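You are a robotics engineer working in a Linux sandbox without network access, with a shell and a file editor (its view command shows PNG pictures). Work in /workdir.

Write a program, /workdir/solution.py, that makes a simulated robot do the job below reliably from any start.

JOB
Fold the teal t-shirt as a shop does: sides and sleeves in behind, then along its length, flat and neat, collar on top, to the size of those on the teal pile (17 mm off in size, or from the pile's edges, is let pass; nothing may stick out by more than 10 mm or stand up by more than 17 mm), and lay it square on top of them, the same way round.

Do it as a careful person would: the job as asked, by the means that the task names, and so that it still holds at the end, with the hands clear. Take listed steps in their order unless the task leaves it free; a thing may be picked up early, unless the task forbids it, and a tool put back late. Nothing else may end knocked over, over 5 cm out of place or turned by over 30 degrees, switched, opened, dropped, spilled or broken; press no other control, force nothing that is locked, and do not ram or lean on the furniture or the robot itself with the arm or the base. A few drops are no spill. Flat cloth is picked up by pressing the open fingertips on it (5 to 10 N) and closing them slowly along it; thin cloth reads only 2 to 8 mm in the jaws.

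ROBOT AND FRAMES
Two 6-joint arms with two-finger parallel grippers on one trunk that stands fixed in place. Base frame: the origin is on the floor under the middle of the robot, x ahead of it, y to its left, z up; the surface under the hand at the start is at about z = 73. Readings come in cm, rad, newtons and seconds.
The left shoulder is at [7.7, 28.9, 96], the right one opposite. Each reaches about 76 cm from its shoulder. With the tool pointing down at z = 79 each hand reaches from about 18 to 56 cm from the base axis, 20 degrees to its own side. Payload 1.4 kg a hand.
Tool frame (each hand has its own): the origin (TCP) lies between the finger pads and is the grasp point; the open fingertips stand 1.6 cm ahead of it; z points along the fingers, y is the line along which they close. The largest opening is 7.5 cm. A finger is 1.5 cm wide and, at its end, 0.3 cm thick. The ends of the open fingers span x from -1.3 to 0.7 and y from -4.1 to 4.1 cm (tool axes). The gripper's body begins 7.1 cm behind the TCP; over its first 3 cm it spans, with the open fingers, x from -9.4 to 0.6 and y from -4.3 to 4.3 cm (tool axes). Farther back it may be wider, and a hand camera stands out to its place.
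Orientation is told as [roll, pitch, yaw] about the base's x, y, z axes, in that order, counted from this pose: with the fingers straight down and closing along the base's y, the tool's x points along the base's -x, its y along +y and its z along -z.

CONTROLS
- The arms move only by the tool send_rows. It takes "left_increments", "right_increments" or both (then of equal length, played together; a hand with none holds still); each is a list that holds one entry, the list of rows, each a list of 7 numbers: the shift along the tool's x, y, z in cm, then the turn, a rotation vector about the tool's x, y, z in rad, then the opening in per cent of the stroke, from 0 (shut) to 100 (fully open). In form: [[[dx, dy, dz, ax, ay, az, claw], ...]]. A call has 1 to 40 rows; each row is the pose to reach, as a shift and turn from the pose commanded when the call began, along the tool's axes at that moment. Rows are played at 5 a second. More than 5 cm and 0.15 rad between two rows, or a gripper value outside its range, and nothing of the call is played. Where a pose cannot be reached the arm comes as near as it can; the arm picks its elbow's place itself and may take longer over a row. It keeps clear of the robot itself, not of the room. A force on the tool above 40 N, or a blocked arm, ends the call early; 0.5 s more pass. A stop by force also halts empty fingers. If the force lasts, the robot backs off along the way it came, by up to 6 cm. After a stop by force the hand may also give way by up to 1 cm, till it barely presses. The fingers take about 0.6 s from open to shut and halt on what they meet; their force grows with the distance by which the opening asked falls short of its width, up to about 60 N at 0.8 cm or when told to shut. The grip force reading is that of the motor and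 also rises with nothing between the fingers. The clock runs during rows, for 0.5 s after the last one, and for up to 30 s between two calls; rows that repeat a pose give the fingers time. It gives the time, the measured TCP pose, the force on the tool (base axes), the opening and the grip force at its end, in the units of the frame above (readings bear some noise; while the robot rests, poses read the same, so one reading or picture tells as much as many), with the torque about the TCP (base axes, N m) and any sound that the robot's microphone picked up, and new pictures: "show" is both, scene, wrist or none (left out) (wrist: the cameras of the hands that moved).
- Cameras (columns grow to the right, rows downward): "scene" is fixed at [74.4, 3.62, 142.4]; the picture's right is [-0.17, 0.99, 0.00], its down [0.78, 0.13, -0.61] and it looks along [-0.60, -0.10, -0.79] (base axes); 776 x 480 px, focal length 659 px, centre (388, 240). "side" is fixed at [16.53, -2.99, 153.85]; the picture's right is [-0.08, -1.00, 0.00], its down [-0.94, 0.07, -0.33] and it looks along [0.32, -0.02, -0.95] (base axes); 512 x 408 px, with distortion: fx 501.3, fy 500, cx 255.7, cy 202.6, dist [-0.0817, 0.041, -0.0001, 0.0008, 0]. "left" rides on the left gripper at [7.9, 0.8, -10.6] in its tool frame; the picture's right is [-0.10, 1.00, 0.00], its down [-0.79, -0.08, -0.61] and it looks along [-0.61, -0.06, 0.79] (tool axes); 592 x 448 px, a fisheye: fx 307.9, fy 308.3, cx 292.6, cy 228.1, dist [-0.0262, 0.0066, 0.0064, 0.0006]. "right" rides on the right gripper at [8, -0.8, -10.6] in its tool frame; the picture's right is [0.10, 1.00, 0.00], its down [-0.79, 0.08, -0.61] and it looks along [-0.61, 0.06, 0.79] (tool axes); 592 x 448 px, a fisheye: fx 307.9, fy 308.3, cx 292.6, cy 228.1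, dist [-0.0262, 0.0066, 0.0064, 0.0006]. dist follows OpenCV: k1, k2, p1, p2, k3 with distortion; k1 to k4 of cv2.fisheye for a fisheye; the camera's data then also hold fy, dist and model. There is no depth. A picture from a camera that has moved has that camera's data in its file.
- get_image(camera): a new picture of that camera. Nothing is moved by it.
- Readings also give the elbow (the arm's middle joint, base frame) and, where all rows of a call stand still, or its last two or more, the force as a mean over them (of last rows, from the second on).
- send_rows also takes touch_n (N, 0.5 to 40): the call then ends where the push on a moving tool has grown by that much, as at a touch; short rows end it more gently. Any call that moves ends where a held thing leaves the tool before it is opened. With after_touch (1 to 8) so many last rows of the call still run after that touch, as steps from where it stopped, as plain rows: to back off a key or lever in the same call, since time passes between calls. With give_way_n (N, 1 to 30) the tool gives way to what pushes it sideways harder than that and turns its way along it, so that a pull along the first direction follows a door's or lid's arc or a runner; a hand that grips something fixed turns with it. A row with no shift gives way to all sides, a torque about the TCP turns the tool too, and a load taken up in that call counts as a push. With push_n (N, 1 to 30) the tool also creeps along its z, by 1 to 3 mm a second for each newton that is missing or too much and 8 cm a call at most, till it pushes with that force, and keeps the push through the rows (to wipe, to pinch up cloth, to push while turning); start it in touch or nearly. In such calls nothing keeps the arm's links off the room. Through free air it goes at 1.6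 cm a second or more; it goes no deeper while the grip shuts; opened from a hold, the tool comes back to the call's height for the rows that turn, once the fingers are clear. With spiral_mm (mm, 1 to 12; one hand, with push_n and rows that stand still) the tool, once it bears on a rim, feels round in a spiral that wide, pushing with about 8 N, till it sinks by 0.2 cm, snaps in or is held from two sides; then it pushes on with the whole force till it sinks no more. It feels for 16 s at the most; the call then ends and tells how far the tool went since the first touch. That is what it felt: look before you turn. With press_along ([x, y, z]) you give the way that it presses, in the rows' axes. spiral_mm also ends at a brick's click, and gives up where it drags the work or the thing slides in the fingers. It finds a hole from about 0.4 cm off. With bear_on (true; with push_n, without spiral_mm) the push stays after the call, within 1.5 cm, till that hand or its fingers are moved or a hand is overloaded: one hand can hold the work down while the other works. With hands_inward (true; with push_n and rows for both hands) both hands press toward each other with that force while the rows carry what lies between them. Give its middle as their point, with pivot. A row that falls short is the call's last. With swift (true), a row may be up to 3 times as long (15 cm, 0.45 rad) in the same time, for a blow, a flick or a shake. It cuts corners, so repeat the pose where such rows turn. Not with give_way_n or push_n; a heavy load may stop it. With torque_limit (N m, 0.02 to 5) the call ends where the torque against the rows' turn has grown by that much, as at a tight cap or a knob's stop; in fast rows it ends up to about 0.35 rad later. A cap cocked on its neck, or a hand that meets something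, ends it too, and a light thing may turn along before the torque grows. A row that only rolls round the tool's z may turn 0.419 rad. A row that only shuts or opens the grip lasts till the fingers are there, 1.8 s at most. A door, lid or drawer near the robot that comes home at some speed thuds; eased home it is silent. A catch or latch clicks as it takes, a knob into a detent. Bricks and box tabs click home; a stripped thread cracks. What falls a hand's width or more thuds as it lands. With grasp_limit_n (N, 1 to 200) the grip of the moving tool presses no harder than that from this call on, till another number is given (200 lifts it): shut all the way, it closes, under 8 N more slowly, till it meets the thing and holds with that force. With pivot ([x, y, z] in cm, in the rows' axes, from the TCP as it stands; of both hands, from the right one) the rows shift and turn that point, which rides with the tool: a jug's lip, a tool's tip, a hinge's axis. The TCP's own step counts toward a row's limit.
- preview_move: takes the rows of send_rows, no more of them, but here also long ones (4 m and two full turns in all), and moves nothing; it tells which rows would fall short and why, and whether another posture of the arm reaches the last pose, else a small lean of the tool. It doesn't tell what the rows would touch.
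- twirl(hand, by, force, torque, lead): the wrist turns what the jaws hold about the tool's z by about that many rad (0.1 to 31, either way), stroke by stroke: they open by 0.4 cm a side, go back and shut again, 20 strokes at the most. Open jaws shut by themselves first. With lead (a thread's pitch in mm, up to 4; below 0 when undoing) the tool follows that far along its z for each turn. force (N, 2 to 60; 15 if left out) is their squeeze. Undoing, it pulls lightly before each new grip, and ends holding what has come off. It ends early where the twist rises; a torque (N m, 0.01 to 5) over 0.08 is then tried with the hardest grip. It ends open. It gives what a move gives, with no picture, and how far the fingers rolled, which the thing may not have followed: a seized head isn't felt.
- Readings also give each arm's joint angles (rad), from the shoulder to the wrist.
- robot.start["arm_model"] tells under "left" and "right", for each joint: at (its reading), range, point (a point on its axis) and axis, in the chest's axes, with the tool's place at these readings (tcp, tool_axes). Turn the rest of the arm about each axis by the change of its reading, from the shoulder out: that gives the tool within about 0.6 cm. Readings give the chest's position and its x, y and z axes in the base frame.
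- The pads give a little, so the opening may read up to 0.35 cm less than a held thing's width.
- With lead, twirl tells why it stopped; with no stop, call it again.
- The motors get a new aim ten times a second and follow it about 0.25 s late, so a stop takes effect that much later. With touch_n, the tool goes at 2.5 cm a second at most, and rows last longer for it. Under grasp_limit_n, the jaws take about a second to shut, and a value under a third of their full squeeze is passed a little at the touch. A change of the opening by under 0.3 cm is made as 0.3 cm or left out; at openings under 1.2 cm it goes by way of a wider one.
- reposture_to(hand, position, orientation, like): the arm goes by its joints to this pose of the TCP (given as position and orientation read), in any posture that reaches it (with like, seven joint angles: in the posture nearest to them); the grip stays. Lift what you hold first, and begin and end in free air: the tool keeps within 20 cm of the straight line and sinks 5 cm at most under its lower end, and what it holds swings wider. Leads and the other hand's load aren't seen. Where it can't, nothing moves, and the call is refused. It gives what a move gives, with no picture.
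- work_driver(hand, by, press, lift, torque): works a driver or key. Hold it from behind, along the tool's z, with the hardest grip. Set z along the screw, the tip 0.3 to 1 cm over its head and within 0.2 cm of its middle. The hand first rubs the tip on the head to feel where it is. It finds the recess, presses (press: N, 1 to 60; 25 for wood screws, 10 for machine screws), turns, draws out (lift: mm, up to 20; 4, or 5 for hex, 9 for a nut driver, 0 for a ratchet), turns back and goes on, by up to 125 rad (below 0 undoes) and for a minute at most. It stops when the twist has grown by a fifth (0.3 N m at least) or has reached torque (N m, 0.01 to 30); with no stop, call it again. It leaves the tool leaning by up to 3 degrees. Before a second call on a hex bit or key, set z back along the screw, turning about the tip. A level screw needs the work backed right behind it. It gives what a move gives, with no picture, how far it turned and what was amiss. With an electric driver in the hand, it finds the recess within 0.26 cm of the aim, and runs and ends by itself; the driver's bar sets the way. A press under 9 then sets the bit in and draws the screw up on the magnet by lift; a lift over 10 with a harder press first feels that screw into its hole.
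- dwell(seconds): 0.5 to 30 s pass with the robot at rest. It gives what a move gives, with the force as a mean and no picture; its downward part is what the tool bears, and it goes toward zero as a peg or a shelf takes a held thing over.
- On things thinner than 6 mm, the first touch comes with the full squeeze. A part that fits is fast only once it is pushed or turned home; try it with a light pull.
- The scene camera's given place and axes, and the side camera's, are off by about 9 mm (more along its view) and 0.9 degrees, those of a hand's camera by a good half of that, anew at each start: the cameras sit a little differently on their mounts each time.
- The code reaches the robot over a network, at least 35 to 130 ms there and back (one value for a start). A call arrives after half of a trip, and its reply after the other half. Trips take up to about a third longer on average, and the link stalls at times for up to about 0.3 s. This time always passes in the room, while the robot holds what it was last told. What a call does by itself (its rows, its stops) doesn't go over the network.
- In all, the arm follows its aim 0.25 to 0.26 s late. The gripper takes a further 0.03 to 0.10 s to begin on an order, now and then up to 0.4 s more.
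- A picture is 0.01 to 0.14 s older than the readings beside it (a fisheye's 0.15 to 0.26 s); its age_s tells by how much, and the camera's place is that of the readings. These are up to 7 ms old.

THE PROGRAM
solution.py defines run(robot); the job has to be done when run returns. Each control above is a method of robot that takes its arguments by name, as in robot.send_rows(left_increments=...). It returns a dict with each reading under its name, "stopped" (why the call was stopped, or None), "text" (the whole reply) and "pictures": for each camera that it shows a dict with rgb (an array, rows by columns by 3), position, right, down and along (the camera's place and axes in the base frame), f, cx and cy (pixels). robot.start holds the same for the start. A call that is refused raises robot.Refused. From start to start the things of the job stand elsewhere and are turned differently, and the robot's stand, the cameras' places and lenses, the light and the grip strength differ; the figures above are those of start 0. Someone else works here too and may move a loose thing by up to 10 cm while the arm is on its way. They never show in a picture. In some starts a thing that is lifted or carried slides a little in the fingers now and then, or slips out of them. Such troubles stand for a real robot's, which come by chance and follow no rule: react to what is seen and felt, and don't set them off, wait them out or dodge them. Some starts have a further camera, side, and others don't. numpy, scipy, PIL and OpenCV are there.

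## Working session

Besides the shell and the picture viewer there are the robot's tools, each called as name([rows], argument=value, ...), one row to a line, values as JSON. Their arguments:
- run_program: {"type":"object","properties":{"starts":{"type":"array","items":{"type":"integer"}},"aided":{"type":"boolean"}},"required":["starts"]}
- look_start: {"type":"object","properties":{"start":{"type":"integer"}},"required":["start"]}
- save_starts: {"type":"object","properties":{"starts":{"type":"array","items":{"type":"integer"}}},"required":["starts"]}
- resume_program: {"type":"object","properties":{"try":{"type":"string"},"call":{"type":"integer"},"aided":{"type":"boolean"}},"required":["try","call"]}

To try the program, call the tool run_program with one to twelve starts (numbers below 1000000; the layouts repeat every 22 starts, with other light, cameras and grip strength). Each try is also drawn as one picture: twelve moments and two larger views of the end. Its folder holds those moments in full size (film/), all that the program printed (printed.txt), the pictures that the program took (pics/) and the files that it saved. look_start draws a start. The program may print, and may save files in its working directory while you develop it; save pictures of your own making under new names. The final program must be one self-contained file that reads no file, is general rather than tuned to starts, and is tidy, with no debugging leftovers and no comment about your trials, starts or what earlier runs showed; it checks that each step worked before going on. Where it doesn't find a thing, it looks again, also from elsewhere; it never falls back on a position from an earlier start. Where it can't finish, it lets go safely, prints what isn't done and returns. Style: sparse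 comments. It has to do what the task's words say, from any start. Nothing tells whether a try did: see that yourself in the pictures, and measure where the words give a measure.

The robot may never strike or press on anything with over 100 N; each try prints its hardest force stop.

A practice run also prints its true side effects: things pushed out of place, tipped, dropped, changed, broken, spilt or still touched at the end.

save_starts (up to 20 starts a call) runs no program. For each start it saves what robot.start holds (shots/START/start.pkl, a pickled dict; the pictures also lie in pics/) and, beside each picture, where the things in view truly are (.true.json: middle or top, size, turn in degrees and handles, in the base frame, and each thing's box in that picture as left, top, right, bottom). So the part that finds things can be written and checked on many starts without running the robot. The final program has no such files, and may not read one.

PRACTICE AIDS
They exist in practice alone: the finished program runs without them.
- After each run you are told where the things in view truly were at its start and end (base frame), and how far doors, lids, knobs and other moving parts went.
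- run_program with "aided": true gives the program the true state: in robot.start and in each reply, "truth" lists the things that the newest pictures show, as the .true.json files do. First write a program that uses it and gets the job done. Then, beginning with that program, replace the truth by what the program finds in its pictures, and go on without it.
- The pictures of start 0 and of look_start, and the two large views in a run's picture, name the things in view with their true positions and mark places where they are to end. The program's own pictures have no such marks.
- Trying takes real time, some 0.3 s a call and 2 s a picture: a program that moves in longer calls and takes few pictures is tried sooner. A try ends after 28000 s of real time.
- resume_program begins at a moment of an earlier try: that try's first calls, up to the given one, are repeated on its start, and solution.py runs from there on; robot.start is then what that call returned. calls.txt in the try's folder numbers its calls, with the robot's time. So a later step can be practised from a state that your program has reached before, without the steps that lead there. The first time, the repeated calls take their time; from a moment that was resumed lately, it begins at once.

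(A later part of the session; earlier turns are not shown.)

```bash
cd /workdir; cat dev/e7.py; cat dev/mock.py; cat dev/m.py; cat dev/cam.py
```

```text
MOCK=False
SG={'left':1,'right':-1}; OTHER={'left':'right','right':'left'}
class Frame:
    def __init__(s,x,y,yaw,z=TABLE):
        s.o=np.array([x,y,z]); s.yaw=yaw; s.u=np.array([np.cos(yaw),np.sin(yaw),0]); s.v=np.cross(UP,s.u)
    def __call__(s,a,c,z=0.): return s.o+a*s.u+c*s.v+z*UP
    def tool(s,fwd=0,left=0,turn=0): return tool(s.yaw+rad(turn),rad(fwd)*s.u+rad(left)*s.v)
    def mix(s,t,k,a=20):
        m=Frame(0,0,s.yaw+(t.yaw-s.yaw)*k); m.o=s(a,0)*(1-k)+t(a,0)*k-a*m.u; return m
def shirt(b): return [t for t in b.last['truth'] if t['name']=='teal t-shirt'][0]
def frame(b,stage,guess):
    if MOCK and stage!='start': return guess
    t=shirt(b); a=np.array(t['own_corners']); nk=np.array(t['neck'])
    p,m=((a[0]+a[1])/2,(0,0)) if stage!='half' else (a[0],(0,-16.65))
    d=nk-p; yaw=np.arctan2(d[1],d[0])-np.arctan2(-m[1],43.4); S=Frame(0,0,yaw); S.o[:2]=(nk-43.4*S.u)[:2]
    log('frame',stage,S.o[:2],np.degrees(yaw).round(1),'corners',[((c-S.o)@np.c_[S.u,S.v,UP]).round(1).tolist() for c in a],'top',t['top_z']); return S
def model(S,keep=None):
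    pts,nrm=outline(HALF)
    if keep is not None: k=pts[:,1]*keep>-6; pts,nrm=pts[k],nrm[k]
    return S.o+pts[:,:1]*S.u+pts[:,1:]*S.v+0.2*UP,nrm[:,:1]*S.u+nrm[:,1:]*S.v
def floor(R,w): return -min((R@[x,y,0])[2] for x in(-0.5,1.0) for y in(-w/2-0.1,w/2+0.1))
def blend(A,B,k): return A@mat(rv(A.T@B)*np.clip(k,0,1))
def reach(b,h,p,make,lo=0,hi=45,m=2.):
    A=b.arm[h]; out=unit((p-A.base)*[1,1,0])
    for t in range(lo,hi+1,3):
        if A.ik(p+m*out,make(t))[1]<0.05: break
    return make(t)
def home(b,first=None,tag='home',show='both'):
    W={h:b.line(h,[(b.arm[h].goal[0]+4*UP+3*unit((b.arm[h].base-b.arm[h].goal[0])*[1,1,0]),None,None),((36,SG[h]*20,93),tool(0),100)],4.5,0.14) for h in HANDS}
    b.play({h:w+[w[-1]] for h,w in W.items()},tag,show=show)
def drag(b,S,T,pts,roll,z0=0.2,F=3):
    R={}
    for h in HANDS:
        R[h]=[reach(b,h,X(*pts[h]),lambda t: tool(0,unit((b.arm[h].base-X(*pts[h]))*[1,1,0])*rad(t)+[0,SG[h]*rad(roll),0])) for X in(S,T)]
    z={h:[floor(r,0.6)+z0 for r in R[h]] for h in HANDS}
    b.go({h:[(S(*pts[h],6),R[h][0],pct(0.6)),(S(*pts[h],z[h][0]+1.8),None,None)] for h in HANDS},step=4,tag='above')
    P={h:b.line(h,[(S(*pts[h],z[h][0]),None,None),(None,None,None,F)],0.7) for h in HANDS}
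    n=int(max(np.linalg.norm(S(*pts[h])-T(*pts[h])) for h in HANDS)/1.5)+2
    for h in HANDS:
        P[h]=P[h][-4:]+[(S.mix(T,i/n)(*pts[h],z[h][0]+(z[h][1]-z[h][0])*i/n),blend(*R[h],i/n),pct(0.6),F) for i in range(1,n+1)]
    b.play(P,'drag')
    home(b)
def close(b,spots,w,V):
    "spots: hand -> (middle, inward direction, R)"
    b.go({h:[(p+UP*(floor(R,w)+1.2),R,None),(p+UP*floor(R,w),None,None),(None,None,None,V['F'])] for h,(p,d,R) in spots.items()},step=0.6,tag='press',show='wrist')
    n=int(w/0.5)
    b.play({h:[(p+d*w/2*i/n+UP*floor(R,w*(1-i/n)),R,pct(w)*(1-i/n),V['F']) for i in range(1,n+1)] for h,(p,d,R) in spots.items()},'close',grasp_limit_n=8)
def side(b,own,S,V,keep):
    opp=OTHER[own]; g=SG[own]; w=V['w']; us=33; uh=V['uh']
    U={own:us,opp:uh}; E={own:25.4,opp:16.65}
    mid={h:E[h]+V['out']-w/2 for h in HANDS}; G={h:mid[h]-w/2 for h in HANDS}
    R={own:reach(b,own,S(us,g*mid[own]),lambda t:S.tool(-t,g*V['lean'])),opp:S.tool(6,g*V['lean'])}
    b.go({h:[(S(U[h],g*mid[h],6),R[h],pct(w)),(S(U[h],g*mid[h],2.7),None,None)] for h in HANDS},step=4,tag='above',hold=2,show='wrist')
    for h in HANDS: b.locate(h,*model(S,keep))
    close(b,{h:(S(U[h],g*mid[h]),-g*S.v,R[h]) for h in HANDS},w,V)
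    end={h:2*9.45-G[h]+V['end'] for h in HANDS}; z1=1.8 if keep is None else 2.3
    R2={own:reach(b,own,S(us,g*end[own],2),lambda t:S.tool(-min(t,36),g*max(0,t-36)+g*min(t,36)*0.2,-g*12),hi=66),opp:S.tool(0,-g*42)}
    n=16; P={}
    for h in HANDS:
        L=(G[h]-end[h])/2; th=np.pi*np.arange(1,n+1)/n
        P[h]=[(S(U[h],g*G[h],0.8),R[h],0,0)]+[(S(U[h],g*(G[h]-L+L*np.cos(t)),1.2+(z1-1.2)*t/np.pi+V['k']*(L-0.8)*np.sin(t)),blend(R[h],R2[h],t/(2.6 if h==own else 1.3)),0,0) for t in th]
    b.play({h:p[:11] for h,p in P.items()},'half',show='both')
    b.play({h:p[11:] for h,p in P.items()},'over',show='both')
    b.go({h:[(None,None,pct(1.6)),(None,None,None),(b.arm[h].goal[0]-g*1.5*S.v+1.2*UP,None,None),(b.arm[h].goal[0]-g*1.5*S.v+3*UP,None,None)] for h in HANDS},step=1.5,tag='off')
    home(b)
def length(b,S,V):
    h='right'; w=V['w']; mid=w/2-V['out']; G=mid+w/2
    R=reach(b,h,S(mid,0),lambda t:S.tool(-V['lean'],-t,90))
    b.go({h:[(S(mid,0,6),R,pct(w)),(S(mid,0,2.7),None,None)],'left':[((36,32,93),None,None)]},step=4,tag='above',hold=2,show='wrist')
    close(b,{h:(S(mid,0),S.u,R)},w,V)
    end=42.8-G; R2=reach(b,h,S(end,0,3),lambda t:S.tool(15,-t,90)); n=22; L=(end-G)/2; P=[(S(G,0,0.8),R,0,0)]
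    for t in np.pi*np.arange(1,n+1)/n:
        p=S(G+L-L*np.cos(t),0,1.2+1.8*t/np.pi+V['k']*(L-0.8)*np.sin(t)); P.append((p,blend(R,R2,t/2.6),0,0))
    b.play({h:P[:14]},'half',show='both'); b.play({h:P[14:]},'over',show='both')
    b.go({h:[(None,None,pct(1.6)),(None,None,None),(S(end+1.5,0,4),None,None),(S(end+1.5,0,6),None,None)]},step=1.5,tag='off')
    home(b)
def transfer(b,S,V):
    h='left'; pile=max([t for t in b.r.start['truth'] if 'folded' in t['name']],key=lambda t:t['centre'][2]); Q=Frame(*pile['centre'][:2],rad(pile['yaw']+90),77.2)
    w=5; mid=22-1+w/2; R=reach(b,h,S(mid,0),lambda t:S.tool(-8,t,-90))
    b.go({h:[(S(mid,0,8),R,pct(w)),(S(mid,0,4.5),None,None)],'right':[((30,-36,93),None,None)]},step=4,tag='above',hold=2,show='both')
    close(b,{h:(S(mid,0),S.u,R)},w,V)
    b.go({h:[(S(mid+w/2,0,4),None,None)]},step=1.5,tag='lift',show='both')
def run(robot):
    try: job(robot)
    except Exception:
        import traceback; log(traceback.format_exc()); print('error')
def job(robot):
    b=Bot(robot); S=frame(b,'start',None); st=int(os.getcwd().split('start')[-1].split('_')[0])
    k=st//22%8
    V=dict(zip(('w','out','lean','F'),[(3,-0.6,0,6),(4,1.0,4,5),(3.5,0.3,3,6),(2.6,-0.4,0,7)][k%4])); V.update(dict(k=0.8,uh=2.5,end=0.5) if k<4 else dict(k=0.55,uh=3.5,end=0.)); log(V)
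    for h in HANDS: b.locate(h,*model(S),(40,30,15,8,4,3))
    T=Frame(27.3,-6.6,rad(15)); drag(b,S,T,{'left':(18,13),'right':(18,-13)},5); S=frame(b,'flat',T)
    side(b,'left',S,V,None); S=frame(b,'half',S)
    T=Frame(27.3,6.6,rad(-15)); drag(b,S,T,{'left':(16,6.5),'right':(16,-13)},15); S=frame(b,'half',T)
    side(b,'right',S,V,-1); S=frame(b,'strip',S)
    T=Frame(28,13,rad(-42)); drag(b,S,T,{'left':(20,6.5),'right':(17,-6.5)},28,0.4); S=frame(b,'strip',T)
    length(b,S,V)
    transfer(b,S,V)
import sys,os,pickle,importlib,numpy as np
sys.path.insert(0,'/workdir'); sys.path.insert(0,'/workdir/dev')
from cam import load,truth
import solution as S
from scipy.spatial.transform import Rotation as Rot
import col
from g1 import C,BOX
class Mock:
    class Refused(Exception): pass
    def __init__(s,n):
        s.start=load(n%22); t,p=truth(n%22); s.start['truth']=[t]+p; s.A={h:S.Arm(h,s.start) for h in S.HANDS}; s.r=dict(s.start)
    def send_rows(s,swift=False,show=None,**k):
        L={h:[] for h in S.HANDS}; r=dict(s.r); r['stopped']=None; r['pictures']=s.start['pictures'] if show else {}
        for h,A in s.A.items():
            if h+'_increments' not in k: continue
            rows=np.array(k[h+'_increments'][0]); assert len(rows)<=40 and rows[:,6].min()>=0 and rows[:,6].max()<=100
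            full=np.vstack([np.zeros(7),rows]); m=3 if swift else 1
            assert np.linalg.norm(np.diff(full[:,:3],axis=0),axis=1).max()<=5*m
            assert max(np.linalg.norm(S.rv(S.mat(x[3:6]).T@S.mat(y[3:6]))) for x,y in zip(full,full[1:]))<=0.15*m
            p0,R0=A.fk(A.cmd); p0=p0-R0@S.TIP
            for x in rows:
                R=R0@S.mat(x[3:6]); A.cmd=A.ik(p0+R0@x[:3]+R@S.TIP,R,A.cmd)[0]; L[h].append(col.links(h,A.cmd))
                d=A.cmd-S.SAG-A.q; A.q=A.q+np.sign(d)*np.maximum(abs(d)-S.FRICTION,0)
            p,R=A.fk(A.q)
            if p[2]<73.1: A.q=A.ik(np.r_[p[:2],73.1],R)[0]
            p,R=A.fk(A.q); r[h+'_position']=list(p-R@S.TIP); r[h+'_orientation']=list(Rot.from_matrix(R@S.DOWN).as_euler('xyz'))
            q=np.zeros(7); q[S.JOINTS]=A.q; r[h+'_joint angles']=list(q); r[h+'_width']=max(0.3,rows[-1,6]*0.075); n=len(rows)
        L={h:np.array(L[h] or [col.links(h,A.cmd)]) for h,A in s.A.items()}; G=col.gap(L['left'],L['right'],C); S.log(f"gap {G.min():.1f} at {G.argmin()}/{len(G)} stand {min(col.stand(l,C,BOX).min() for l in L.values()):.1f}")
        r['t']=r['t']+n*0.2+0.6; s.r=r; return r
if __name__=='__main__':
    n=int(sys.argv[1]); d=f'/tmp/mock/x_start{n}'; os.makedirs(d,exist_ok=True); os.chdir(d)
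    if os.path.exists('log.txt'): os.remove('log.txt')
    S.Bot.locate=lambda *a,**k: None; S.pickle.dump=lambda *a: None
    S.MOCK=True; S.run(Mock(n)); T=open('log.txt').read().split('\n'); g=''
    for l in T:
        if l.startswith('gap'): g=l
        elif l.startswith('#'): print(l.split(' real')[0],g)
        elif not l.startswith('    '): print(l)
import sys,cv2,glob,numpy as np
# montage: m.py cols width files...
cols,w=int(sys.argv[1]),int(sys.argv[2]); fs=sys.argv[3:]
ims=[cv2.imread(f) for f in fs]
h=max(int(w*i.shape[0]/i.shape[1]) for i in ims)
out=np.zeros((h*((len(fs)+cols-1)//cols),w*cols,3),np.uint8)
for k,(f,i) in enumerate(zip(fs,ims)):
    i=cv2.resize(i,(w,int(w*i.shape[0]/i.shape[1])),interpolation=cv2.INTER_AREA if w<i.shape[1] else cv2.INTER_CUBIC)
    cv2.putText(i,'/'.join(f.split('/')[-3:]).replace('/pics','').replace('runs/','')[:-4],(4,14),0,0.45,(0,255,255),1)
    out[k//cols*h:k//cols*h+i.shape[0],k%cols*w:k%cols*w+w]=i
cv2.imwrite('/workdir/dev/m.png',out)
import numpy as np, cv2, pickle, json, glob
def load(s): return pickle.load(open(f'/workdir/shots/{s}/start.pkl','rb'))
def truth(s):
    T={}
    for f in glob.glob(f'/workdir/shots/{s}/pics/*.true.json'):
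        for t in json.load(open(f))['things']: T[(t['name'],tuple(t['centre']))]=t
    sh=[t for t in T.values() if t['name']=='teal t-shirt'][0]
    pl=sorted([t for t in T.values() if t['name']!='teal t-shirt'],key=lambda t:-t['centre'][2])
    return sh,pl
def project(c,P):
    P=np.asarray(P,float)-np.asarray(c['position'])
    x,y,z=P@np.asarray(c['right']),P@np.asarray(c['down']),P@np.asarray(c['along'])
    fy=c.get('fy',c['f'])
    if c.get('model')=='fisheye':
        r=np.hypot(x,y)+1e-9; t=np.arctan2(r,z); k=c['dist']; t2=t*t
        d=t*(1+t2*(k[0]+t2*(k[1]+t2*(k[2]+t2*k[3]))))/r
        a,b=x*d,y*d
    else:
        a,b=x/z,y/z
        if 'dist' in c:
            k1,k2,p1,p2,k3=c['dist']; r2=a*a+b*b; d=1+r2*(k1+r2*(k2+r2*k3))
            a,b=a*d+2*p1*a*b+p2*(r2+2*a*a),b*d+p1*(r2+2*b*b)+2*p2*a*b
    return np.stack([c['cx']+c['f']*a,c['cy']+fy*b],-1)
def ortho(c,o,u,z,ur,vr,res=0.1):
    # rows: along u from ur[1] down to ur[0]; cols: v from vr[1] (left) to vr[0]
    u=np.asarray(u,float); v=np.array([-u[1],u[0]])
    a=np.arange(ur[1],ur[0],-res); b=np.arange(vr[1],vr[0],-res)
    A,B=np.meshgrid(a,b,indexing='ij')
    P=np.concatenate([np.asarray(o)[:2]+A[...,None]*u+B[...,None]*v,np.full(A.shape+(1,),z)],-1)
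    q=project(c,P).astype(np.float32)
    return cv2.remap(c['rgb'],q[...,0],q[...,1],cv2.INTER_CUBIC)
```

run_program(starts=[4,32,55,78,105,128,153,158], aided=true)

```text
start 4: the program ran to its end; ended at 41 s after 18 calls; force stops 2, the hardest at 40 N; side effects: child tee is still touched; picture: runs/009_start4/film.png
truly, at the start (base frame, cm): teal t-shirt middle [43.4, 9.3, 73.2], its own corners (two of the hem, then the upper outer ends) [[17.3, -2.2, 73.2], [24.2, 30.3, 73.2], [59.8, 31.6, 73.3], [49.4, -17.8, 73.3]], the middle of its top edge [63.2, 5.1, 73.2], 100% lying open; folded teal t-shirt middle [40.1, 60.3, 76.1], turned -72.0 degrees; folded teal t-shirt middle [41.4, 60.3, 74.0], turned -75.0 degrees
truly, at the end (base frame, cm): teal t-shirt middle [48.7, 0.3, 73.6], its own corners (two of the hem, then the upper outer ends) [[30.1, -16.3, 73.2], [30.4, 13.5, 73.2], [53.2, 24.3, 73.1], [55.8, -20.8, 73.1]], the middle of its top edge [65.8, 2.7, 73.3], 79% lying open
  return _methods._mean(a, axis=axis, dtype=dtype,
  ret = ret.dtype.type(ret / rcount)
error

start 32: the program ran to its end; ended at 39 s after 16 calls; force stops 1, the hardest at 40 N; side effects: child tee is still touched; picture: runs/009_start32/film.png
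truly, at the start (base frame, cm): teal t-shirt middle [42.4, 9.3, 73.2], its own corners (two of the hem, then the upper outer ends) [[16.7, -3.1, 73.2], [22.5, 29.7, 73.2], [58.1, 32.2, 73.3], [49.4, -17.5, 73.3]], the middle of its top edge [62.4, 5.8, 73.2], 100% lying open; folded teal t-shirt middle [40.6, 59.8, 76.1], turned -88.0 degrees; folded teal t-shirt middle [41.7, 59.1, 74.0], turned -91.0 degrees
truly, at the end (base frame, cm): teal t-shirt middle [48.5, 1.2, 73.7], its own corners (two of the hem, then the upper outer ends) [[32.1, -15.1, 73.2], [27.7, 10.5, 74.3], [54.0, 24.2, 73.3], [53.7, -20.9, 73.1]], the middle of its top edge [66.5, 2.3, 73.2], 77% lying open
  return _methods._mean(a, axis=axis, dtype=dtype,
  ret = ret.dtype.type(ret / rcount)
error

start 55: the program ran to its end; ended at 36 s after 16 calls; force stops 0; side effects: none; picture: runs/009_start55/film.png
truly, at the start (base frame, cm): teal t-shirt middle [51.4, -2.6, 73.2], its own corners (two of the hem, then the upper outer ends) [[30.0, -21.4, 73.2], [26.8, 11.7, 73.2], [60.4, 23.6, 73.3], [65.3, -26.7, 73.3]], the middle of its top edge [71.6, -0.7, 73.2], 100% lying open; folded teal t-shirt middle [53.2, 46.5, 76.1], turned -75.0 degrees
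truly, at the end (base frame, cm): teal t-shirt middle [47.6, 0.5, 73.4], its own corners (two of the hem, then the upper outer ends) [[24.9, -14.9, 73.3], [28.1, 7.2, 74.8], [54.6, 23.0, 73.5], [57.2, -23.2, 73.2]], the middle of its top edge [67.5, 1.3, 73.2], 89% lying open
error

start 78: the program ran to its end; ended at 18 s after 8 calls; force stops 1, the hardest at 40 N; side effects: child tee is still touched; picture: runs/009_start78/film.png
truly, at the start (base frame, cm): teal t-shirt middle [53.3, 9.3, 73.2], its own corners (two of the hem, then the upper outer ends) [[29.0, -5.6, 73.2], [31.5, 27.6, 73.2], [66.7, 33.6, 73.3], [62.9, -16.8, 73.3]], the middle of its top edge [73.5, 7.7, 73.2], 100% lying open; folded teal t-shirt middle [50.8, 46.6, 76.1], turned -71.0 degrees; folded teal t-shirt middle [52.1, 46.5, 74.0], turned -73.0 degrees
truly, at the end (base frame, cm): teal t-shirt middle [49.2, 1.0, 73.6], its own corners (two of the hem, then the upper outer ends) [[30.0, -18.2, 73.2], [28.1, 14.3, 73.4], [53.6, 21.5, 80.6], [65.5, -21.2, 73.2]], the middle of its top edge [67.7, 5.5, 73.2], 94% lying open; folded teal t-shirt middle [50.8, 46.6, 76.1], turned -71.0 degrees; folded teal t-shirt middle [52.1, 46.5, 74.0], turned -73.0 degrees
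error

start 105: the program ran to its end; ended at 44 s after 18 calls; force stops 0; side effects: child tee is still touched; picture: runs/009_start105/film.png
truly, at the start (base frame, cm): teal t-shirt middle [46.2, 11.1, 73.2], its own corners (two of the hem, then the upper outer ends) [[26.1, -9.1, 73.2], [20.6, 23.7, 73.2], [53.4, 37.9, 73.3], [61.7, -11.9, 73.3]], the middle of its top edge [66.2, 14.4, 73.2], 100% lying open; folded teal t-shirt middle [41.5, 55.5, 76.1], turned -111.0 degrees; folded teal t-shirt middle [42.1, 54.8, 74.0], turned -114.0 degrees
truly, at the end (base frame, cm): teal t-shirt middle [47.6, 1.2, 73.5], its own corners (two of the hem, then the upper outer ends) [[27.7, -12.0, 74.5], [29.3, 1.9, 74.3], [53.0, 23.4, 74.5], [57.3, -20.4, 73.2]], the middle of its top edge [66.7, 3.6, 73.2], 80% lying open
error

start 128: the program ran to its end; ended at 17 s after 8 calls; force stops 0; side effects: none; picture: runs/009_start128/film.png
truly, at the start (base frame, cm): teal t-shirt middle [42.9, 5.2, 73.2], its own corners (two of the hem, then the upper outer ends) [[17.8, -8.3, 73.2], [22.1, 24.7, 73.2], [57.5, 28.8, 73.3], [51.0, -21.3, 73.3]], the middle of its top edge [63.0, 2.6, 73.2], 100% lying open; folded teal t-shirt middle [43.5, 47.5, 76.1], turned -119.0 degrees; folded teal t-shirt middle [43.8, 46.8, 74.0], turned -122.0 degrees
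truly, at the end (base frame, cm): teal t-shirt middle [47.1, -0.1, 73.5], its own corners (two of the hem, then the upper outer ends) [[30.1, -20.9, 73.2], [23.1, 11.4, 73.2], [54.1, 25.8, 73.7], [54.3, -21.9, 73.1]], the middle of its top edge [64.6, 2.6, 73.2], 92% lying open; folded teal t-shirt middle [43.8, 46.8, 74.0], turned -122.0 degrees; folded teal t-shirt middle [43.5, 47.5, 76.1], turned -119.0 degrees
error

start 153: the program ran to its end; ended at 37 s after 16 calls; force stops 1, the hardest at 40 N; side effects: child tee is still touched; picture: runs/009_start153/film.png
truly, at the start (base frame, cm): teal t-shirt middle [51.2, -4.0, 73.2], its own corners (two of the hem, then the upper outer ends) [[29.2, -22.1, 73.2], [27.0, 11.2, 73.2], [61.0, 22.0, 73.3], [64.3, -28.4, 73.3]], the middle of its top edge [71.4, -2.7, 73.2], 100% lying open; folded teal t-shirt middle [45.2, 46.9, 76.1], turned -111.0 degrees; folded teal t-shirt middle [45.8, 46.2, 74.0], turned -113.0 degrees
truly, at the end (base frame, cm): teal t-shirt middle [48.3, -0.9, 73.4], its own corners (two of the hem, then the upper outer ends) [[26.4, -14.3, 73.2], [27.0, 5.9, 74.0], [58.2, -4.1, 74.6], [57.9, -23.2, 73.2]], the middle of its top edge [68.2, 1.5, 73.2], 76% lying open
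error

start 158: the program ran to its end; ended at 93 s after 35 calls; force stops 1, the hardest at 40 N; side effects: child tee is still touched; picture: runs/009_start158/film.png
truly, at the start (base frame, cm): teal t-shirt middle [43.4, 9.3, 73.2], its own corners (two of the hem, then the upper outer ends) [[17.3, -2.2, 73.2], [24.2, 30.3, 73.2], [59.8, 31.6, 73.3], [49.4, -17.8, 73.3]], the middle of its top edge [63.2, 5.1, 73.2], 100% lying open; folded teal t-shirt middle [40.1, 60.3, 76.1], turned -72.0 degrees; folded teal t-shirt middle [41.4, 60.3, 74.0], turned -75.0 degrees
truly, at the end (base frame, cm): teal t-shirt middle [46.3, 0.6, 73.7], its own corners (two of the hem, then the upper outer ends) [[26.2, 3.0, 73.2], [34.8, 5.1, 74.3], [57.6, 21.0, 73.1], [49.0, -22.6, 73.2]], the middle of its top edge [62.2, -0.8, 73.2], 67% lying open
```

```bash
cd /workdir/runs; cat 009_start158/log.txt | cut -c1-220
```

```text
frame start [20.73 14.05] -11.9 corners [[-0.0, -16.6, 0.2], [0.0, 16.6, 0.2], [34.6, 25.2, 0.3], [34.6, -25.3, 0.3]] top 73.8
{'w': 2.6, 'out': -0.4, 'lean': 0, 'F': 7, 'k': 0.55, 'uh': 3.5, 'end': 0.0}
    fix left [-0.17  0.1   0.48] [-0.5 -0.8  0.3] 155 0.49
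    shift [0.15 0.05 0.  ] [-0.9 -0.4  0.3]
    fix right [ 0.07 -0.99  0.07] [-2.4  1.3 -1.2] 135 0.4
    shift [ 0.12 -0.99  0.  ] [2.7 0.6 1.2]
#1 above t=1.9 real=2 
    l [40.35 23.39 74.81] err [-0.68  0.33 -0.23] [ 0.8  1.3 -0.2] F [0.4, -0.2, 1.5] w 0.6 g 0.1
    r [34.94 -3.07 74.72] err [-0.73 -0.69 -0.31] [-1.5  1.3  0.1] F [-0.7, 0.9, 2.0] w 0.6 g 0.1
#2 drag t=5.9 real=50 
    l [41.11 10.8  73.28] err [-0.21  0.19  0.04] [ 0.1  0.3 -0.2] F [-8.5, 4.9, 4.1] w 0.6 g 0.4
    r [ 47.57 -14.19  73.24] err [-0.48  0.3   0.  ] [0.5 0.6 0.1] F [-11.9, -0.9, 4.7] w 0.59 g 0.1
#3 home t=8.0 real=75 
    l [35.83 20.1  93.27] err [-0.17  0.1   0.27] [-0.9 -0.9  0.1] F [0.6, -1.3, -3.2] w 7.5 g 0.0
    r [ 35.85 -19.93  93.39] err [-0.15  0.07  0.39] [ 0.5 -0.3  0.2] F [1.7, 2.6, -1.1] w 7.5 g 0.0
    T [[30.3, -21.3, 73.2], [23.4, 11.3, 73.2], [53.2, 26.9, 73.2], [56.1, -20.6, 73.1]] [66.0, 4.1, 73.2] top 76.0
frame flat [23.73 -5.73] 13.1 corners [[2.9, -16.7, 0.2], [3.5, 16.7, 0.2], [36.1, 25.1, 0.2], [28.2, -21.8, 0.1]] top 76.0
#4 above t=11.1 real=81 
    l [50.22 25.04 75.41] err [-0.29  0.21 -0.29] [-0.   0.5  0.5] F [-2.9, 0.1, 2.8] w 2.6 g 0.0
    r [23.33  9.42 75.2 ] err [-0.43 -0.21 -0.5 ] [-0.8  0.5  0.2] F [-0.3, -2.6, 1.7] w 2.6 g 0.1
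    T [[30.3, -21.3, 73.2], [23.4, 11.3, 73.2], [53.2, 26.9, 73.2], [56.1, -20.6, 73.1]] [66.0, 4.1, 73.2] top 76.0
    fix left [-1.5  -0.01  0.09] [-4.6 -1.2 -3.4] 38 0.7
    shift [-1.29  0.02  0.  ] [-2.3 -4.9 -3.1]
    fix right [-0.17 -0.3  -2.64] [-4.6 -2.6  1.1] 44 1.08
    shift [-1.43 -1.5   0.  ] [5.3 5.3 0.6]
#5 press t=13.3 real=99 
    l [50.57 24.6  73.07] err [ 0.06 -0.23  0.07] [-0.6 -0.3  0.2] F [-5.8, 2.1, 9.8] w 2.58 g 0.1
    r [23.62  9.33 73.59] err [-0.13 -0.3   0.54] [-0.7 -0.1  0.4] F [1.8, 4.0, 13.0] w 2.6 g 0.1
    T [[30.3, -21.3, 73.2], [23.4, 11.3, 73.2], [53.2, 26.9, 73.2], [56.1, -20.6, 73.1]] [66.0, 4.2, 73.2] top 76.0
#6 close t=15.0 real=125 
    l [50.75 23.98 73.07] err [-0.05  0.42  0.07] [ 0.6 -0.1  0.3] F [-11.3, 3.9, 8.3] w 0.0 g 22.1
    r [23.85  8.72 73.65] err [-0.2   0.35  0.6 ] [ 0.7 -0.   0.4] F [4.4, 8.7, 6.1] w 0.24 g 38.6
#7 half t=18.0 real=167 
    l [54.36  5.6  80.76] err [-0.49 -0.52  0.01] [-0.5  0.8 -0.9] F [-11.3, 6.2, -0.2] w 0.0 g 22.2
    r [24.98  2.4  76.04] err [-0.38 -0.31 -0.26] [-1.1  0.9 -0.1] F [4.1, 4.5, -6.0] w 0.3 g 8.9
    T [[29.7, -20.8, 73.2], [25.5, 4.3, 76.1], [52.2, 26.7, 73.1], [56.4, -20.3, 73.2]] [66.0, 4.6, 73.2] top 76.5
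#8 over t=19.8 real=193 
    l [56.2  -1.69 74.6 ] err [-0.46 -0.03 -0.2 ] [-0.   0.8 -0.1] F [-11.4, 9.7, 2.2] w 0.0 g 22.3
    r [25.84  0.1  74.81] err [-0.11 -0.08  0.01] [ 0.  -0.1  0. ] F [0.5, 1.7, 4.8] w 0.3 g 8.5
    T [[29.7, -20.8, 73.2], [26.4, 1.6, 75.6], [51.5, 26.0, 73.1], [56.4, -20.3, 73.2]] [66.0, 4.6, 73.2] top 75.7
#9 off t=21.6 real=216 
    l [56.85 -3.53 77.81] err [-0.15 -0.41  0.01] [-0.6 -0.1 -0.2] F [-3.4, 3.0, -3.2] w 1.59 g 0.0
    r [25.93 -1.45 77.69] err [-0.35 -0.17 -0.11] [-0.2  0.2  0.2] F [0.2, 3.7, -5.2] w 1.59 g 0.0
#10 home t=24.2 real=224 
    l [36.01 20.36 93.06] err [0.01 0.36 0.06] [ 0.6 -0.2  0.2] F [9.4, -3.6, 0.8] w 7.5 g 0.1
    r [ 35.96 -20.21  93.1 ] err [-0.04 -0.21  0.1 ] [ 0.1  0.4 -0.1] F [-8.8, -2.1, -2.6] w 7.49 g 0.0
    T [[29.7, -20.8, 73.2], [26.1, 2.0, 75.6], [51.5, 26.0, 73.1], [56.4, -20.3, 73.1]] [66.0, 4.6, 73.2] top 76.0
frame half [23.89 -5.89] 14.0 corners [[2.0, -15.9, 0.2], [4.1, 7.1, 2.6], [34.5, 24.3, 0.1], [28.1, -21.8, 0.1]] top 76.0
#11 above t=26.4 real=231 
    l [37.29  4.48 74.52] err [-0.55  0.2  -0.58] [ 0.9  0.9 -0. ] F [-1.4, 0.5, 2.4] w 4.4 g 0.1
    r [ 42.37 -14.48  75.17] err [-0.18  0.16  0.07] [-0.5  0.2  0.2] F [2.0, 0.9, 2.9] w 4.39 g 0.1
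#12 drag t=29.2 real=256 
    l [44.14  8.62 73.24] err [-0.29 -0.11 -0.06] [-0.1  0.4  0.1] F [-11.3, 2.1, 4.7] w 0.48 g 0.0
    r [ 39.81 -10.44  73.54] err [ 0.42 -0.35  0.24] [-0.2 -1.  -0.3] F [7.1, 0.5, 2.4] w 0.49 g 0.0
#13 home t=31.4 real=279 
    l [36.27 19.79 93.38] err [ 0.27 -0.21  0.38] [-1.  -0.4  0.1] F [1.3, -1.5, -3.2] w 7.49 g 0.1
    r [ 36.03 -19.79  93.35] err [0.03 0.21 0.35] [ 0.6 -0.4  0.2] F [-0.6, 1.4, -3.2] w 7.48 g 0.1
    T [[27.9, -14.5, 73.2], [31.5, 4.6, 74.7], [53.3, 26.6, 73.1], [56.4, -20.3, 73.1]] [66.4, 4.4, 73.2] top 77.4
frame half [23.18  0.5 ] 5.2 corners [[3.4, -15.4, 0.2], [8.7, 3.3, 1.7], [32.3, 23.3, 0.1], [31.2, -23.7, 0.1]] top 77.4
   !! reach left 5.94
#14 above t=35.8 real=305 
    l [ 25.92 -11.64  74.04] err [-2.09  2.43 -1.66] [ 5.   3.7 -0.2] F [-2.5, 4.3, 6.1] w 2.68 g 0.1
    r [ 58.24 -20.13  75.56] err [ 0.06  0.01 -0.14] [-0.1  0.2  0.2] F [1.2, 0.9, 1.8] w 2.69 g 0.1
    T [[26.9, -13.3, 73.1], [31.5, 4.7, 74.7], [53.3, 26.6, 73.1], [56.4, -20.3, 73.1]] [66.4, 4.4, 73.2] top 77.4
    fix left [-0.61 -2.65 -0.09] [10.8 -1.2  3. ] 9 0.66
    shift [-1.94 -2.65  0.  ] [5.9 1.1 1.4]
    fix right [ 5.14  0.83 -1.24] [ 8.2 -2.7 10.6] 37 0.53
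    shift [ 2.25 -1.37  0.  ] [ 1.7 -5.  -7.5]
#15 press t=39.0 real=328 
    l [ 27.06 -13.1   73.6 ] err [-0.94  0.97  0.55] [1.6 2.9 0.1] F [5.2, -5.2, 14.3] w 2.58 g 0.0
    r [ 57.97 -20.17  73.25] err [-0.2  -0.03 -0.01] [ 0.2  0.7 -0.1] F [-4.9, -2.5, 11.9] w 2.57 g 0.0
    T [[28.1, -12.3, 73.2], [31.4, 4.8, 74.7], [53.5, 26.7, 73.1], [55.9, -20.3, 73.1]] [66.5, 4.2, 73.2] top 77.4
#16 close t=40.7 real=353 
    l [ 27.14 -12.57  73.64] err [-0.75  0.21  0.59] [ 0.   1.6 -0. ] F [4.3, -9.0, 7.0] w 0.34 g 42.2
    r [ 58.04 -19.4   73.37] err [-0.02 -0.55  0.11] [-0.7  0.3 -0.7] F [-9.9, -4.1, 8.4] w 0.0 g 27.4
#17 half t=43.7 real=380 
    l [27.31 -6.63 76.2 ] err [-0.06  0.37 -0.42] [1.  0.2 0.5] F [3.9, -4.4, -5.4] w 0.4 g 9.3
    r [56.14 -0.64 81.08] err [-0.3   0.37  0.01] [0.4 0.4 0.6] F [-12.4, -9.0, 0.2] w 0.0 g 26.8
    T [[28.1, -4.6, 75.6], [31.4, 4.8, 74.7], [54.6, 26.8, 73.1], [56.0, -20.1, 73.2]] [66.4, 3.5, 73.2] top 77.8
#18 over t=45.7 real=395 
    l [27.11 -4.17 75.11] err [-0.03  0.25 -0.19] [ 0.3 -0.1  0.2] F [-0.3, -0.3, 4.6] w 0.4 g 8.9
    r [55.92  7.11 75.61] err [0.19 0.16 0.31] [ 0.2 -0.3 -0.3] F [-4.2, -3.9, 1.5] w 0.0 g 26.8
    T [[27.9, -2.2, 74.6], [31.4, 4.8, 74.7], [54.6, 26.8, 73.1], [56.0, -20.0, 73.2]] [66.4, 3.5, 73.2] top 77.4
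#19 off t=47.5 real=405 
    l [27.04 -2.65 78.17] err [ 0.04  0.27 -0.13] [ 0.3 -0.1  0.3] F [0.7, -2.1, -5.1] w 1.59 g 0.1
    r [55.85  8.87 79.12] err [0.25 0.43 0.82] [ 0.9 -0.5  0.1] F [0.2, -1.0, -1.8] w 1.59 g 0.1
#20 home t=50.4 real=412 
    l [35.76 20.08 93.04] err [-0.24  0.08  0.04] [-0.6  0.2  0.1] F [-8.3, 0.7, -2.7] w 7.47 g 0.1
    r [ 35.98 -20.41  93.07] err [-0.02 -0.41  0.07] [-0.1 -0.4 -0.1] F [6.3, 3.0, 0.9] w 7.48 g 0.1
    T [[27.6, -1.4, 73.7], [31.4, 4.8, 74.7], [54.6, 26.8, 73.1], [56.0, -20.0, 73.2]] [66.4, 3.5, 73.2] top 77.4
frame strip [23.05  1.39] 2.8 corners [[4.4, -3.0, 0.7], [8.5, 3.0, 1.7], [32.7, 23.8, 0.1], [31.9, -23.0, 0.2]] top 77.4
#21 above t=53.2 real=421 
    l [42.41  8.96 74.89] err [-0.3   0.11 -0.5 ] [0.7 0.8 0.2] F [-1.0, 0.9, 2.7] w 3.77 g 0.0
    r [40.16 -4.37 75.07] err [-0.19 -0.09 -0.32] [-0.3  0.5 -0.5] F [3.0, -0.9, 2.5] w 3.78 g 0.0
#22 drag t=55.8 real=442 
    l [46.86  4.6  73.49] err [-0.35  0.15 -0.1 ] [ 0.1  0.4 -0.1] F [-9.6, 3.6, 4.9] w 0.54 g 2.3
    r [37.   -3.35 73.86] err [ 0.72 -0.15  0.27] [ 0.1 -1.2 -0.6] F [7.4, 1.1, 0.2] w 0.53 g 2.3
#23 home t=58.1 real=456 
    l [36.04 19.92 93.24] err [ 0.04 -0.08  0.24] [-0.8 -0.3  0.1] F [-2.3, -0.7, -4.7] w 7.46 g 0.0
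    r [ 35.96 -20.12  93.06] err [-0.04 -0.12  0.06] [ 0.4 -0.2  0.1] F [-1.9, 0.6, -3.1] w 7.48 g 0.0
    T [[24.3, 1.6, 73.4], [31.6, 6.7, 74.7], [56.2, 22.9, 73.1], [50.6, -21.5, 73.2]] [64.4, 0.1, 73.2] top 77.5
frame strip [21.27  4.89] -6.3 corners [[3.4, -2.9, 0.4], [10.1, 2.9, 1.7], [32.7, 21.8, 0.1], [32.1, -23.0, 0.2]] top 77.5
#24 above t=61.6 real=463 right handan: row 14 (row 14: the arm would meet the robot's body; short by 1.2 cm and 0.052 rad)
    r [23.42  3.65 79.52] err [0. 0. 0.] [0. 0. 0.] F [-3.8, -9.5, 0.8] w 2.58 g 0.1
    l [35.85 32.32 93.14] err [0. 0. 0.] [0. 0. 0.] F [-6.8, -1.7, -2.5] w 7.46 g 0.1
    T [[24.3, 1.6, 73.4], [31.6, 6.7, 74.7], [56.2, 22.9, 73.1], [50.6, -21.5, 73.2]] [64.4, 0.1, 73.2] top 77.5
#25 press t=64.8 real=467 right handan: row 13 (row 13: the arm would meet the robot's body; short by 0.4 cm and 0.0 rad)
    r [23.14  4.82 73.47] err [0. 0. 0.] [0. 0. 0.] F [-1.0, -3.4, 7.8] w 2.58 g 0.0
    T [[24.3, 1.6, 73.4], [31.6, 6.7, 74.7], [56.2, 22.9, 73.1], [50.6, -21.5, 73.2]] [64.4, 0.1, 73.2] top 77.5
#26 close t=66.1 real=468 right handan: row 1 (row 1: the arm would meet the robot's body; short by 3.2 cm and 0.052 rad)
    r [23.03  4.84 73.43] err [0. 0. 0.] [0. 0. 0.] F [-1.6, -7.2, 8.1] w 1.97 g 0.1
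#27 half t=69.8 real=473 
    r [48.23  2.43 83.3 ] err [ 0.54  0.48 -1.25] [-0.6 -2.1 -0. ] F [-10.4, -6.2, -0.8] w 0.0 g 15.8
    T [[24.3, 1.6, 73.4], [31.6, 6.7, 74.7], [56.2, 22.9, 73.1], [50.6, -21.5, 73.2]] [64.4, 0.1, 73.2] top 77.5
   !! reach right 25.89
#28 over t=71.6 real=480 right handan: row 5 (row 5: joint 4 at its end (1 is at the shoulder); short by 1.0 cm and 0.052 rad)
    r [49.52 -1.63 74.69] err [0. 0. 0.] [0. 0. 0.] F [0.0, -1.5, -0.1] w 0.0 g 14.8
    T [[24.1, 1.7, 73.3], [31.4, 6.8, 74.7], [57.4, 21.4, 73.1], [49.5, -22.3, 73.2]] [62.1, -0.3, 73.2] top 77.6
   !! reach right 36.55
#29 off t=73.8 real=495 right handan: row 5 (row 5: joint 4 at its end (1 is at the shoulder); short by 1.6 cm and 0.035 rad)
    r [47.89 -0.91 74.26] err [0. 0. 0.] [0. 0. 0.] F [0.7, 0.8, -0.7] w 1.59 g 0.0
#30 home t=77.7 real=508 stopped in row 14 (right hand): the arm was blocked; the commanded pose is now the measured one
    l [36.07 19.47 92.95] err [0. 0. 0.] [0. 0. 0.] F [-0.7, -0.1, 0.2] w 7.46 g 0.1
    r [ 56.24 -10.96  90.36] err [0. 0. 0.] [0. 0. 0.] F [-7.9, -3.2, -5.6] w 7.49 g 0.1
    T [[23.9, 1.8, 73.3], [31.2, 6.8, 74.7], [57.9, 20.9, 73.1], [49.0, -22.6, 73.2]] [61.3, -0.5, 73.2] top 77.6
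#31 above t=78.7 real=512 right handan: row 1 (row 1: joint 3, 4 at its end (1 is at the shoulder); short by 3.9 cm and 0.035 rad)
    l [36.19 18.25 91.89] err [0. 0. 0.] [0. 0. 0.] F [-8.6, 1.6, -2.5] w 7.46 g 0.1
    r [ 56.15 -10.96  90.22] err [0. 0. 0.] [0. 0. 0.] F [-7.1, -2.8, -4.8] w 7.49 g 0.1
    T [[23.9, 1.8, 73.3], [31.2, 6.8, 74.7], [57.9, 20.9, 73.1], [49.0, -22.6, 73.2]] [61.3, -0.5, 73.2] top 77.6
#32 press t=87.5 real=528 
    l [45.69  2.79 75.61] err [1.07 0.49 2.25] [-0.4 -1.1  3. ] F [-7.5, 6.0, 1.7] w 4.96 g 0.1
#33 press t=89.2 real=542 
    l [46.05  1.97 73.9 ] err [ 1.42 -0.33  0.54] [-0.1 -1.5 -1.6] F [-5.9, 4.3, 11.6] w 4.94 g 0.1
    T [[23.9, 1.8, 73.3], [31.4, 5.7, 74.3], [57.9, 20.9, 73.1], [49.0, -22.6, 73.2]] [61.4, -0.5, 73.2] top 76.5
#34 close t=91.8 real=564 
    l [47.21  2.32 73.49] err [0.1  0.3  0.48] [ 2.   1.2 -1.2] F [-10.2, 4.9, 11.6] w 1.47 g 1.5
#35 lift t=92.6 real=575 left hand n: row 1 (row 1: the arm would meet the other arm; short by 1.3 cm and 0.017 rad)
    l [47.46  2.41 73.56] err [0. 0. 0.] [0. 0. 0.] F [-0.3, -1.8, 3.6] w 0.54 g 22.8
    T [[26.2, 3.0, 73.2], [34.8, 5.1, 74.3], [57.6, 21.0, 73.1], [49.0, -22.6, 73.2]] [62.2, -0.8, 73.2] top 76.3
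```

View /workdir/runs/009_start158/film.png

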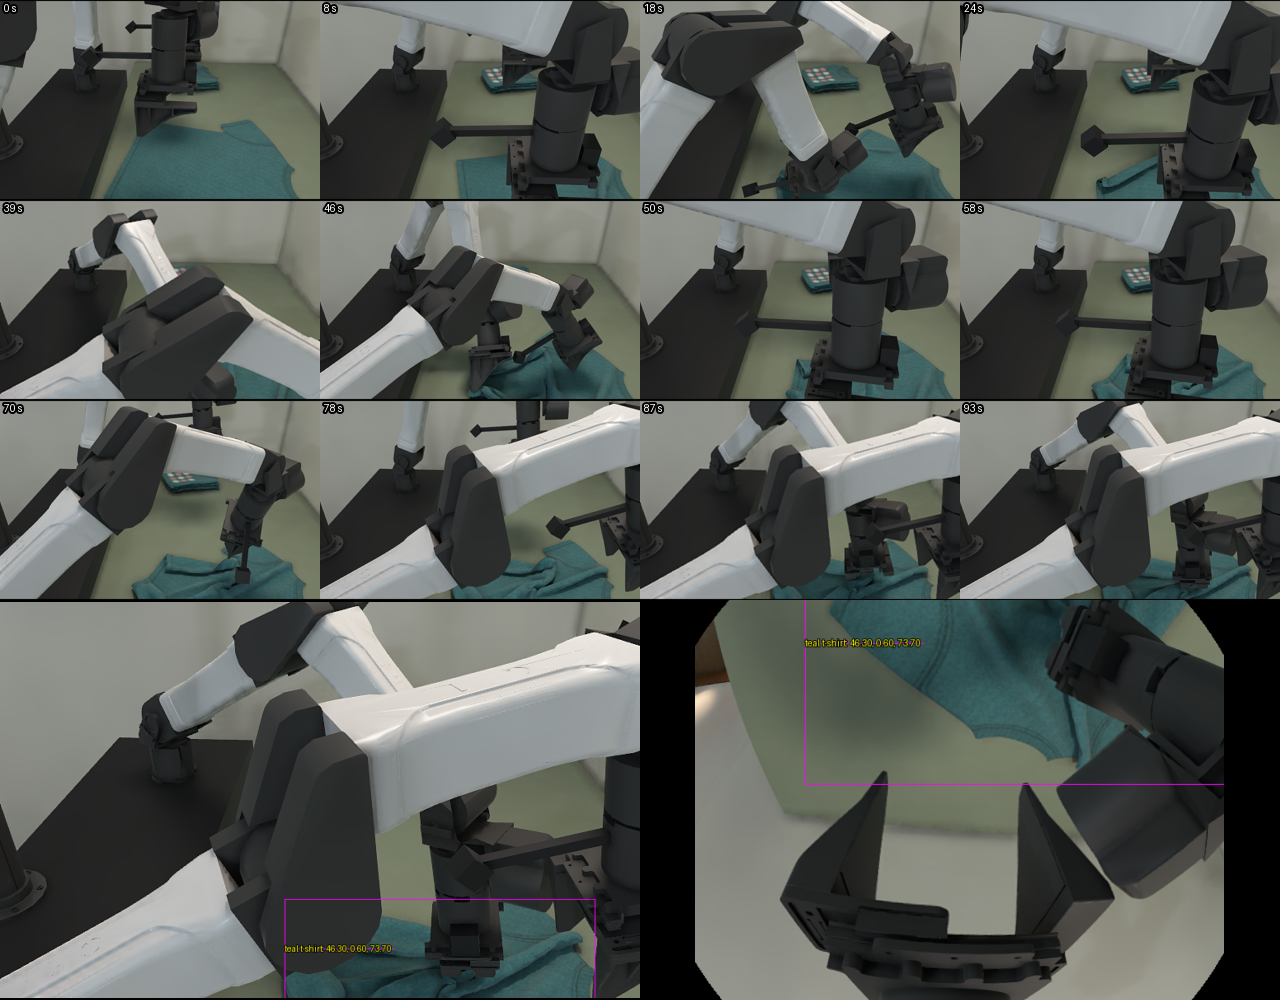

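```bash
cd /workdir/runs; for d in 009_*; do echo $d; grep -E "^frame|^#2 |^#1 " -A0 $d/log.txt | head -4| cut -c1-200; done; ls 009_start158/pics | head -20
```

```text
009_start105
frame start [23.38  7.31] 9.4 corners [[-0.0, -16.6, 0.2], [-0.1, 16.6, 0.2], [34.6, 25.3, 0.3], [34.7, -25.2, 0.3]] top 73.8
--
#1 above t=2.3 real=3 
--
009_start128
frame start [19.96  8.2 ] -7.4 corners [[-0.0, -16.6, 0.2], [-0.0, 16.6, 0.2], [34.6, 25.3, 0.3], [34.6, -25.2, 0.3]] top 73.8
--
#1 above t=2.1 real=3 
--
009_start153
frame start [28.09 -5.45] 3.6 corners [[0.1, -16.7, 0.2], [-0.0, 16.7, 0.2], [34.6, 25.3, 0.3], [34.7, -25.2, 0.3]] top 73.8
--
#1 above t=2.5 real=3 
--
009_start158
frame start [20.73 14.05] -11.9 corners [[-0.0, -16.6, 0.2], [0.0, 16.6, 0.2], [34.6, 25.2, 0.3], [34.6, -25.3, 0.3]] top 73.8
--
#1 above t=1.9 real=2 
--
009_start32
frame start [19.65 13.29] -9.9 corners [[-0.1, -16.7, 0.2], [-0.0, 16.7, 0.2], [34.6, 25.3, 0.3], [34.6, -25.2, 0.3]] top 73.8
--
#1 above t=1.9 real=2 
--
009_start4
frame start [20.73 14.05] -11.9 corners [[-0.0, -16.6, 0.2], [0.0, 16.6, 0.2], [34.6, 25.2, 0.3], [34.6, -25.3, 0.3]] top 73.8
--
#1 above t=2.1 real=2 
--
009_start55
frame start [28.4  -4.85] 5.5 corners [[0.0, -16.6, 0.2], [-0.0, 16.6, 0.2], [34.6, 25.3, 0.3], [34.6, -25.3, 0.3]] top 73.8
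--
#1 above t=2.1 real=2 
--
009_start78
frame start [30.23 11.  ] -4.4 corners [[0.0, -16.6, 0.2], [0.0, 16.6, 0.2], [34.6, 25.3, 0.3], [34.7, -25.2, 0.3]] top 73.8
--
#1 above t=2.5 real=3 
--
000_left.json
000_left.png
000_right.json
000_right.png
000_scene.json
000_scene.png
000_side.json
000_side.png
004_left.json
004_left.png
004_right.json
004_right.png
004_scene.json
004_scene.png
005_left.json
005_left.png
005_right.json
005_right.png
006_left.json
006_left.png
```

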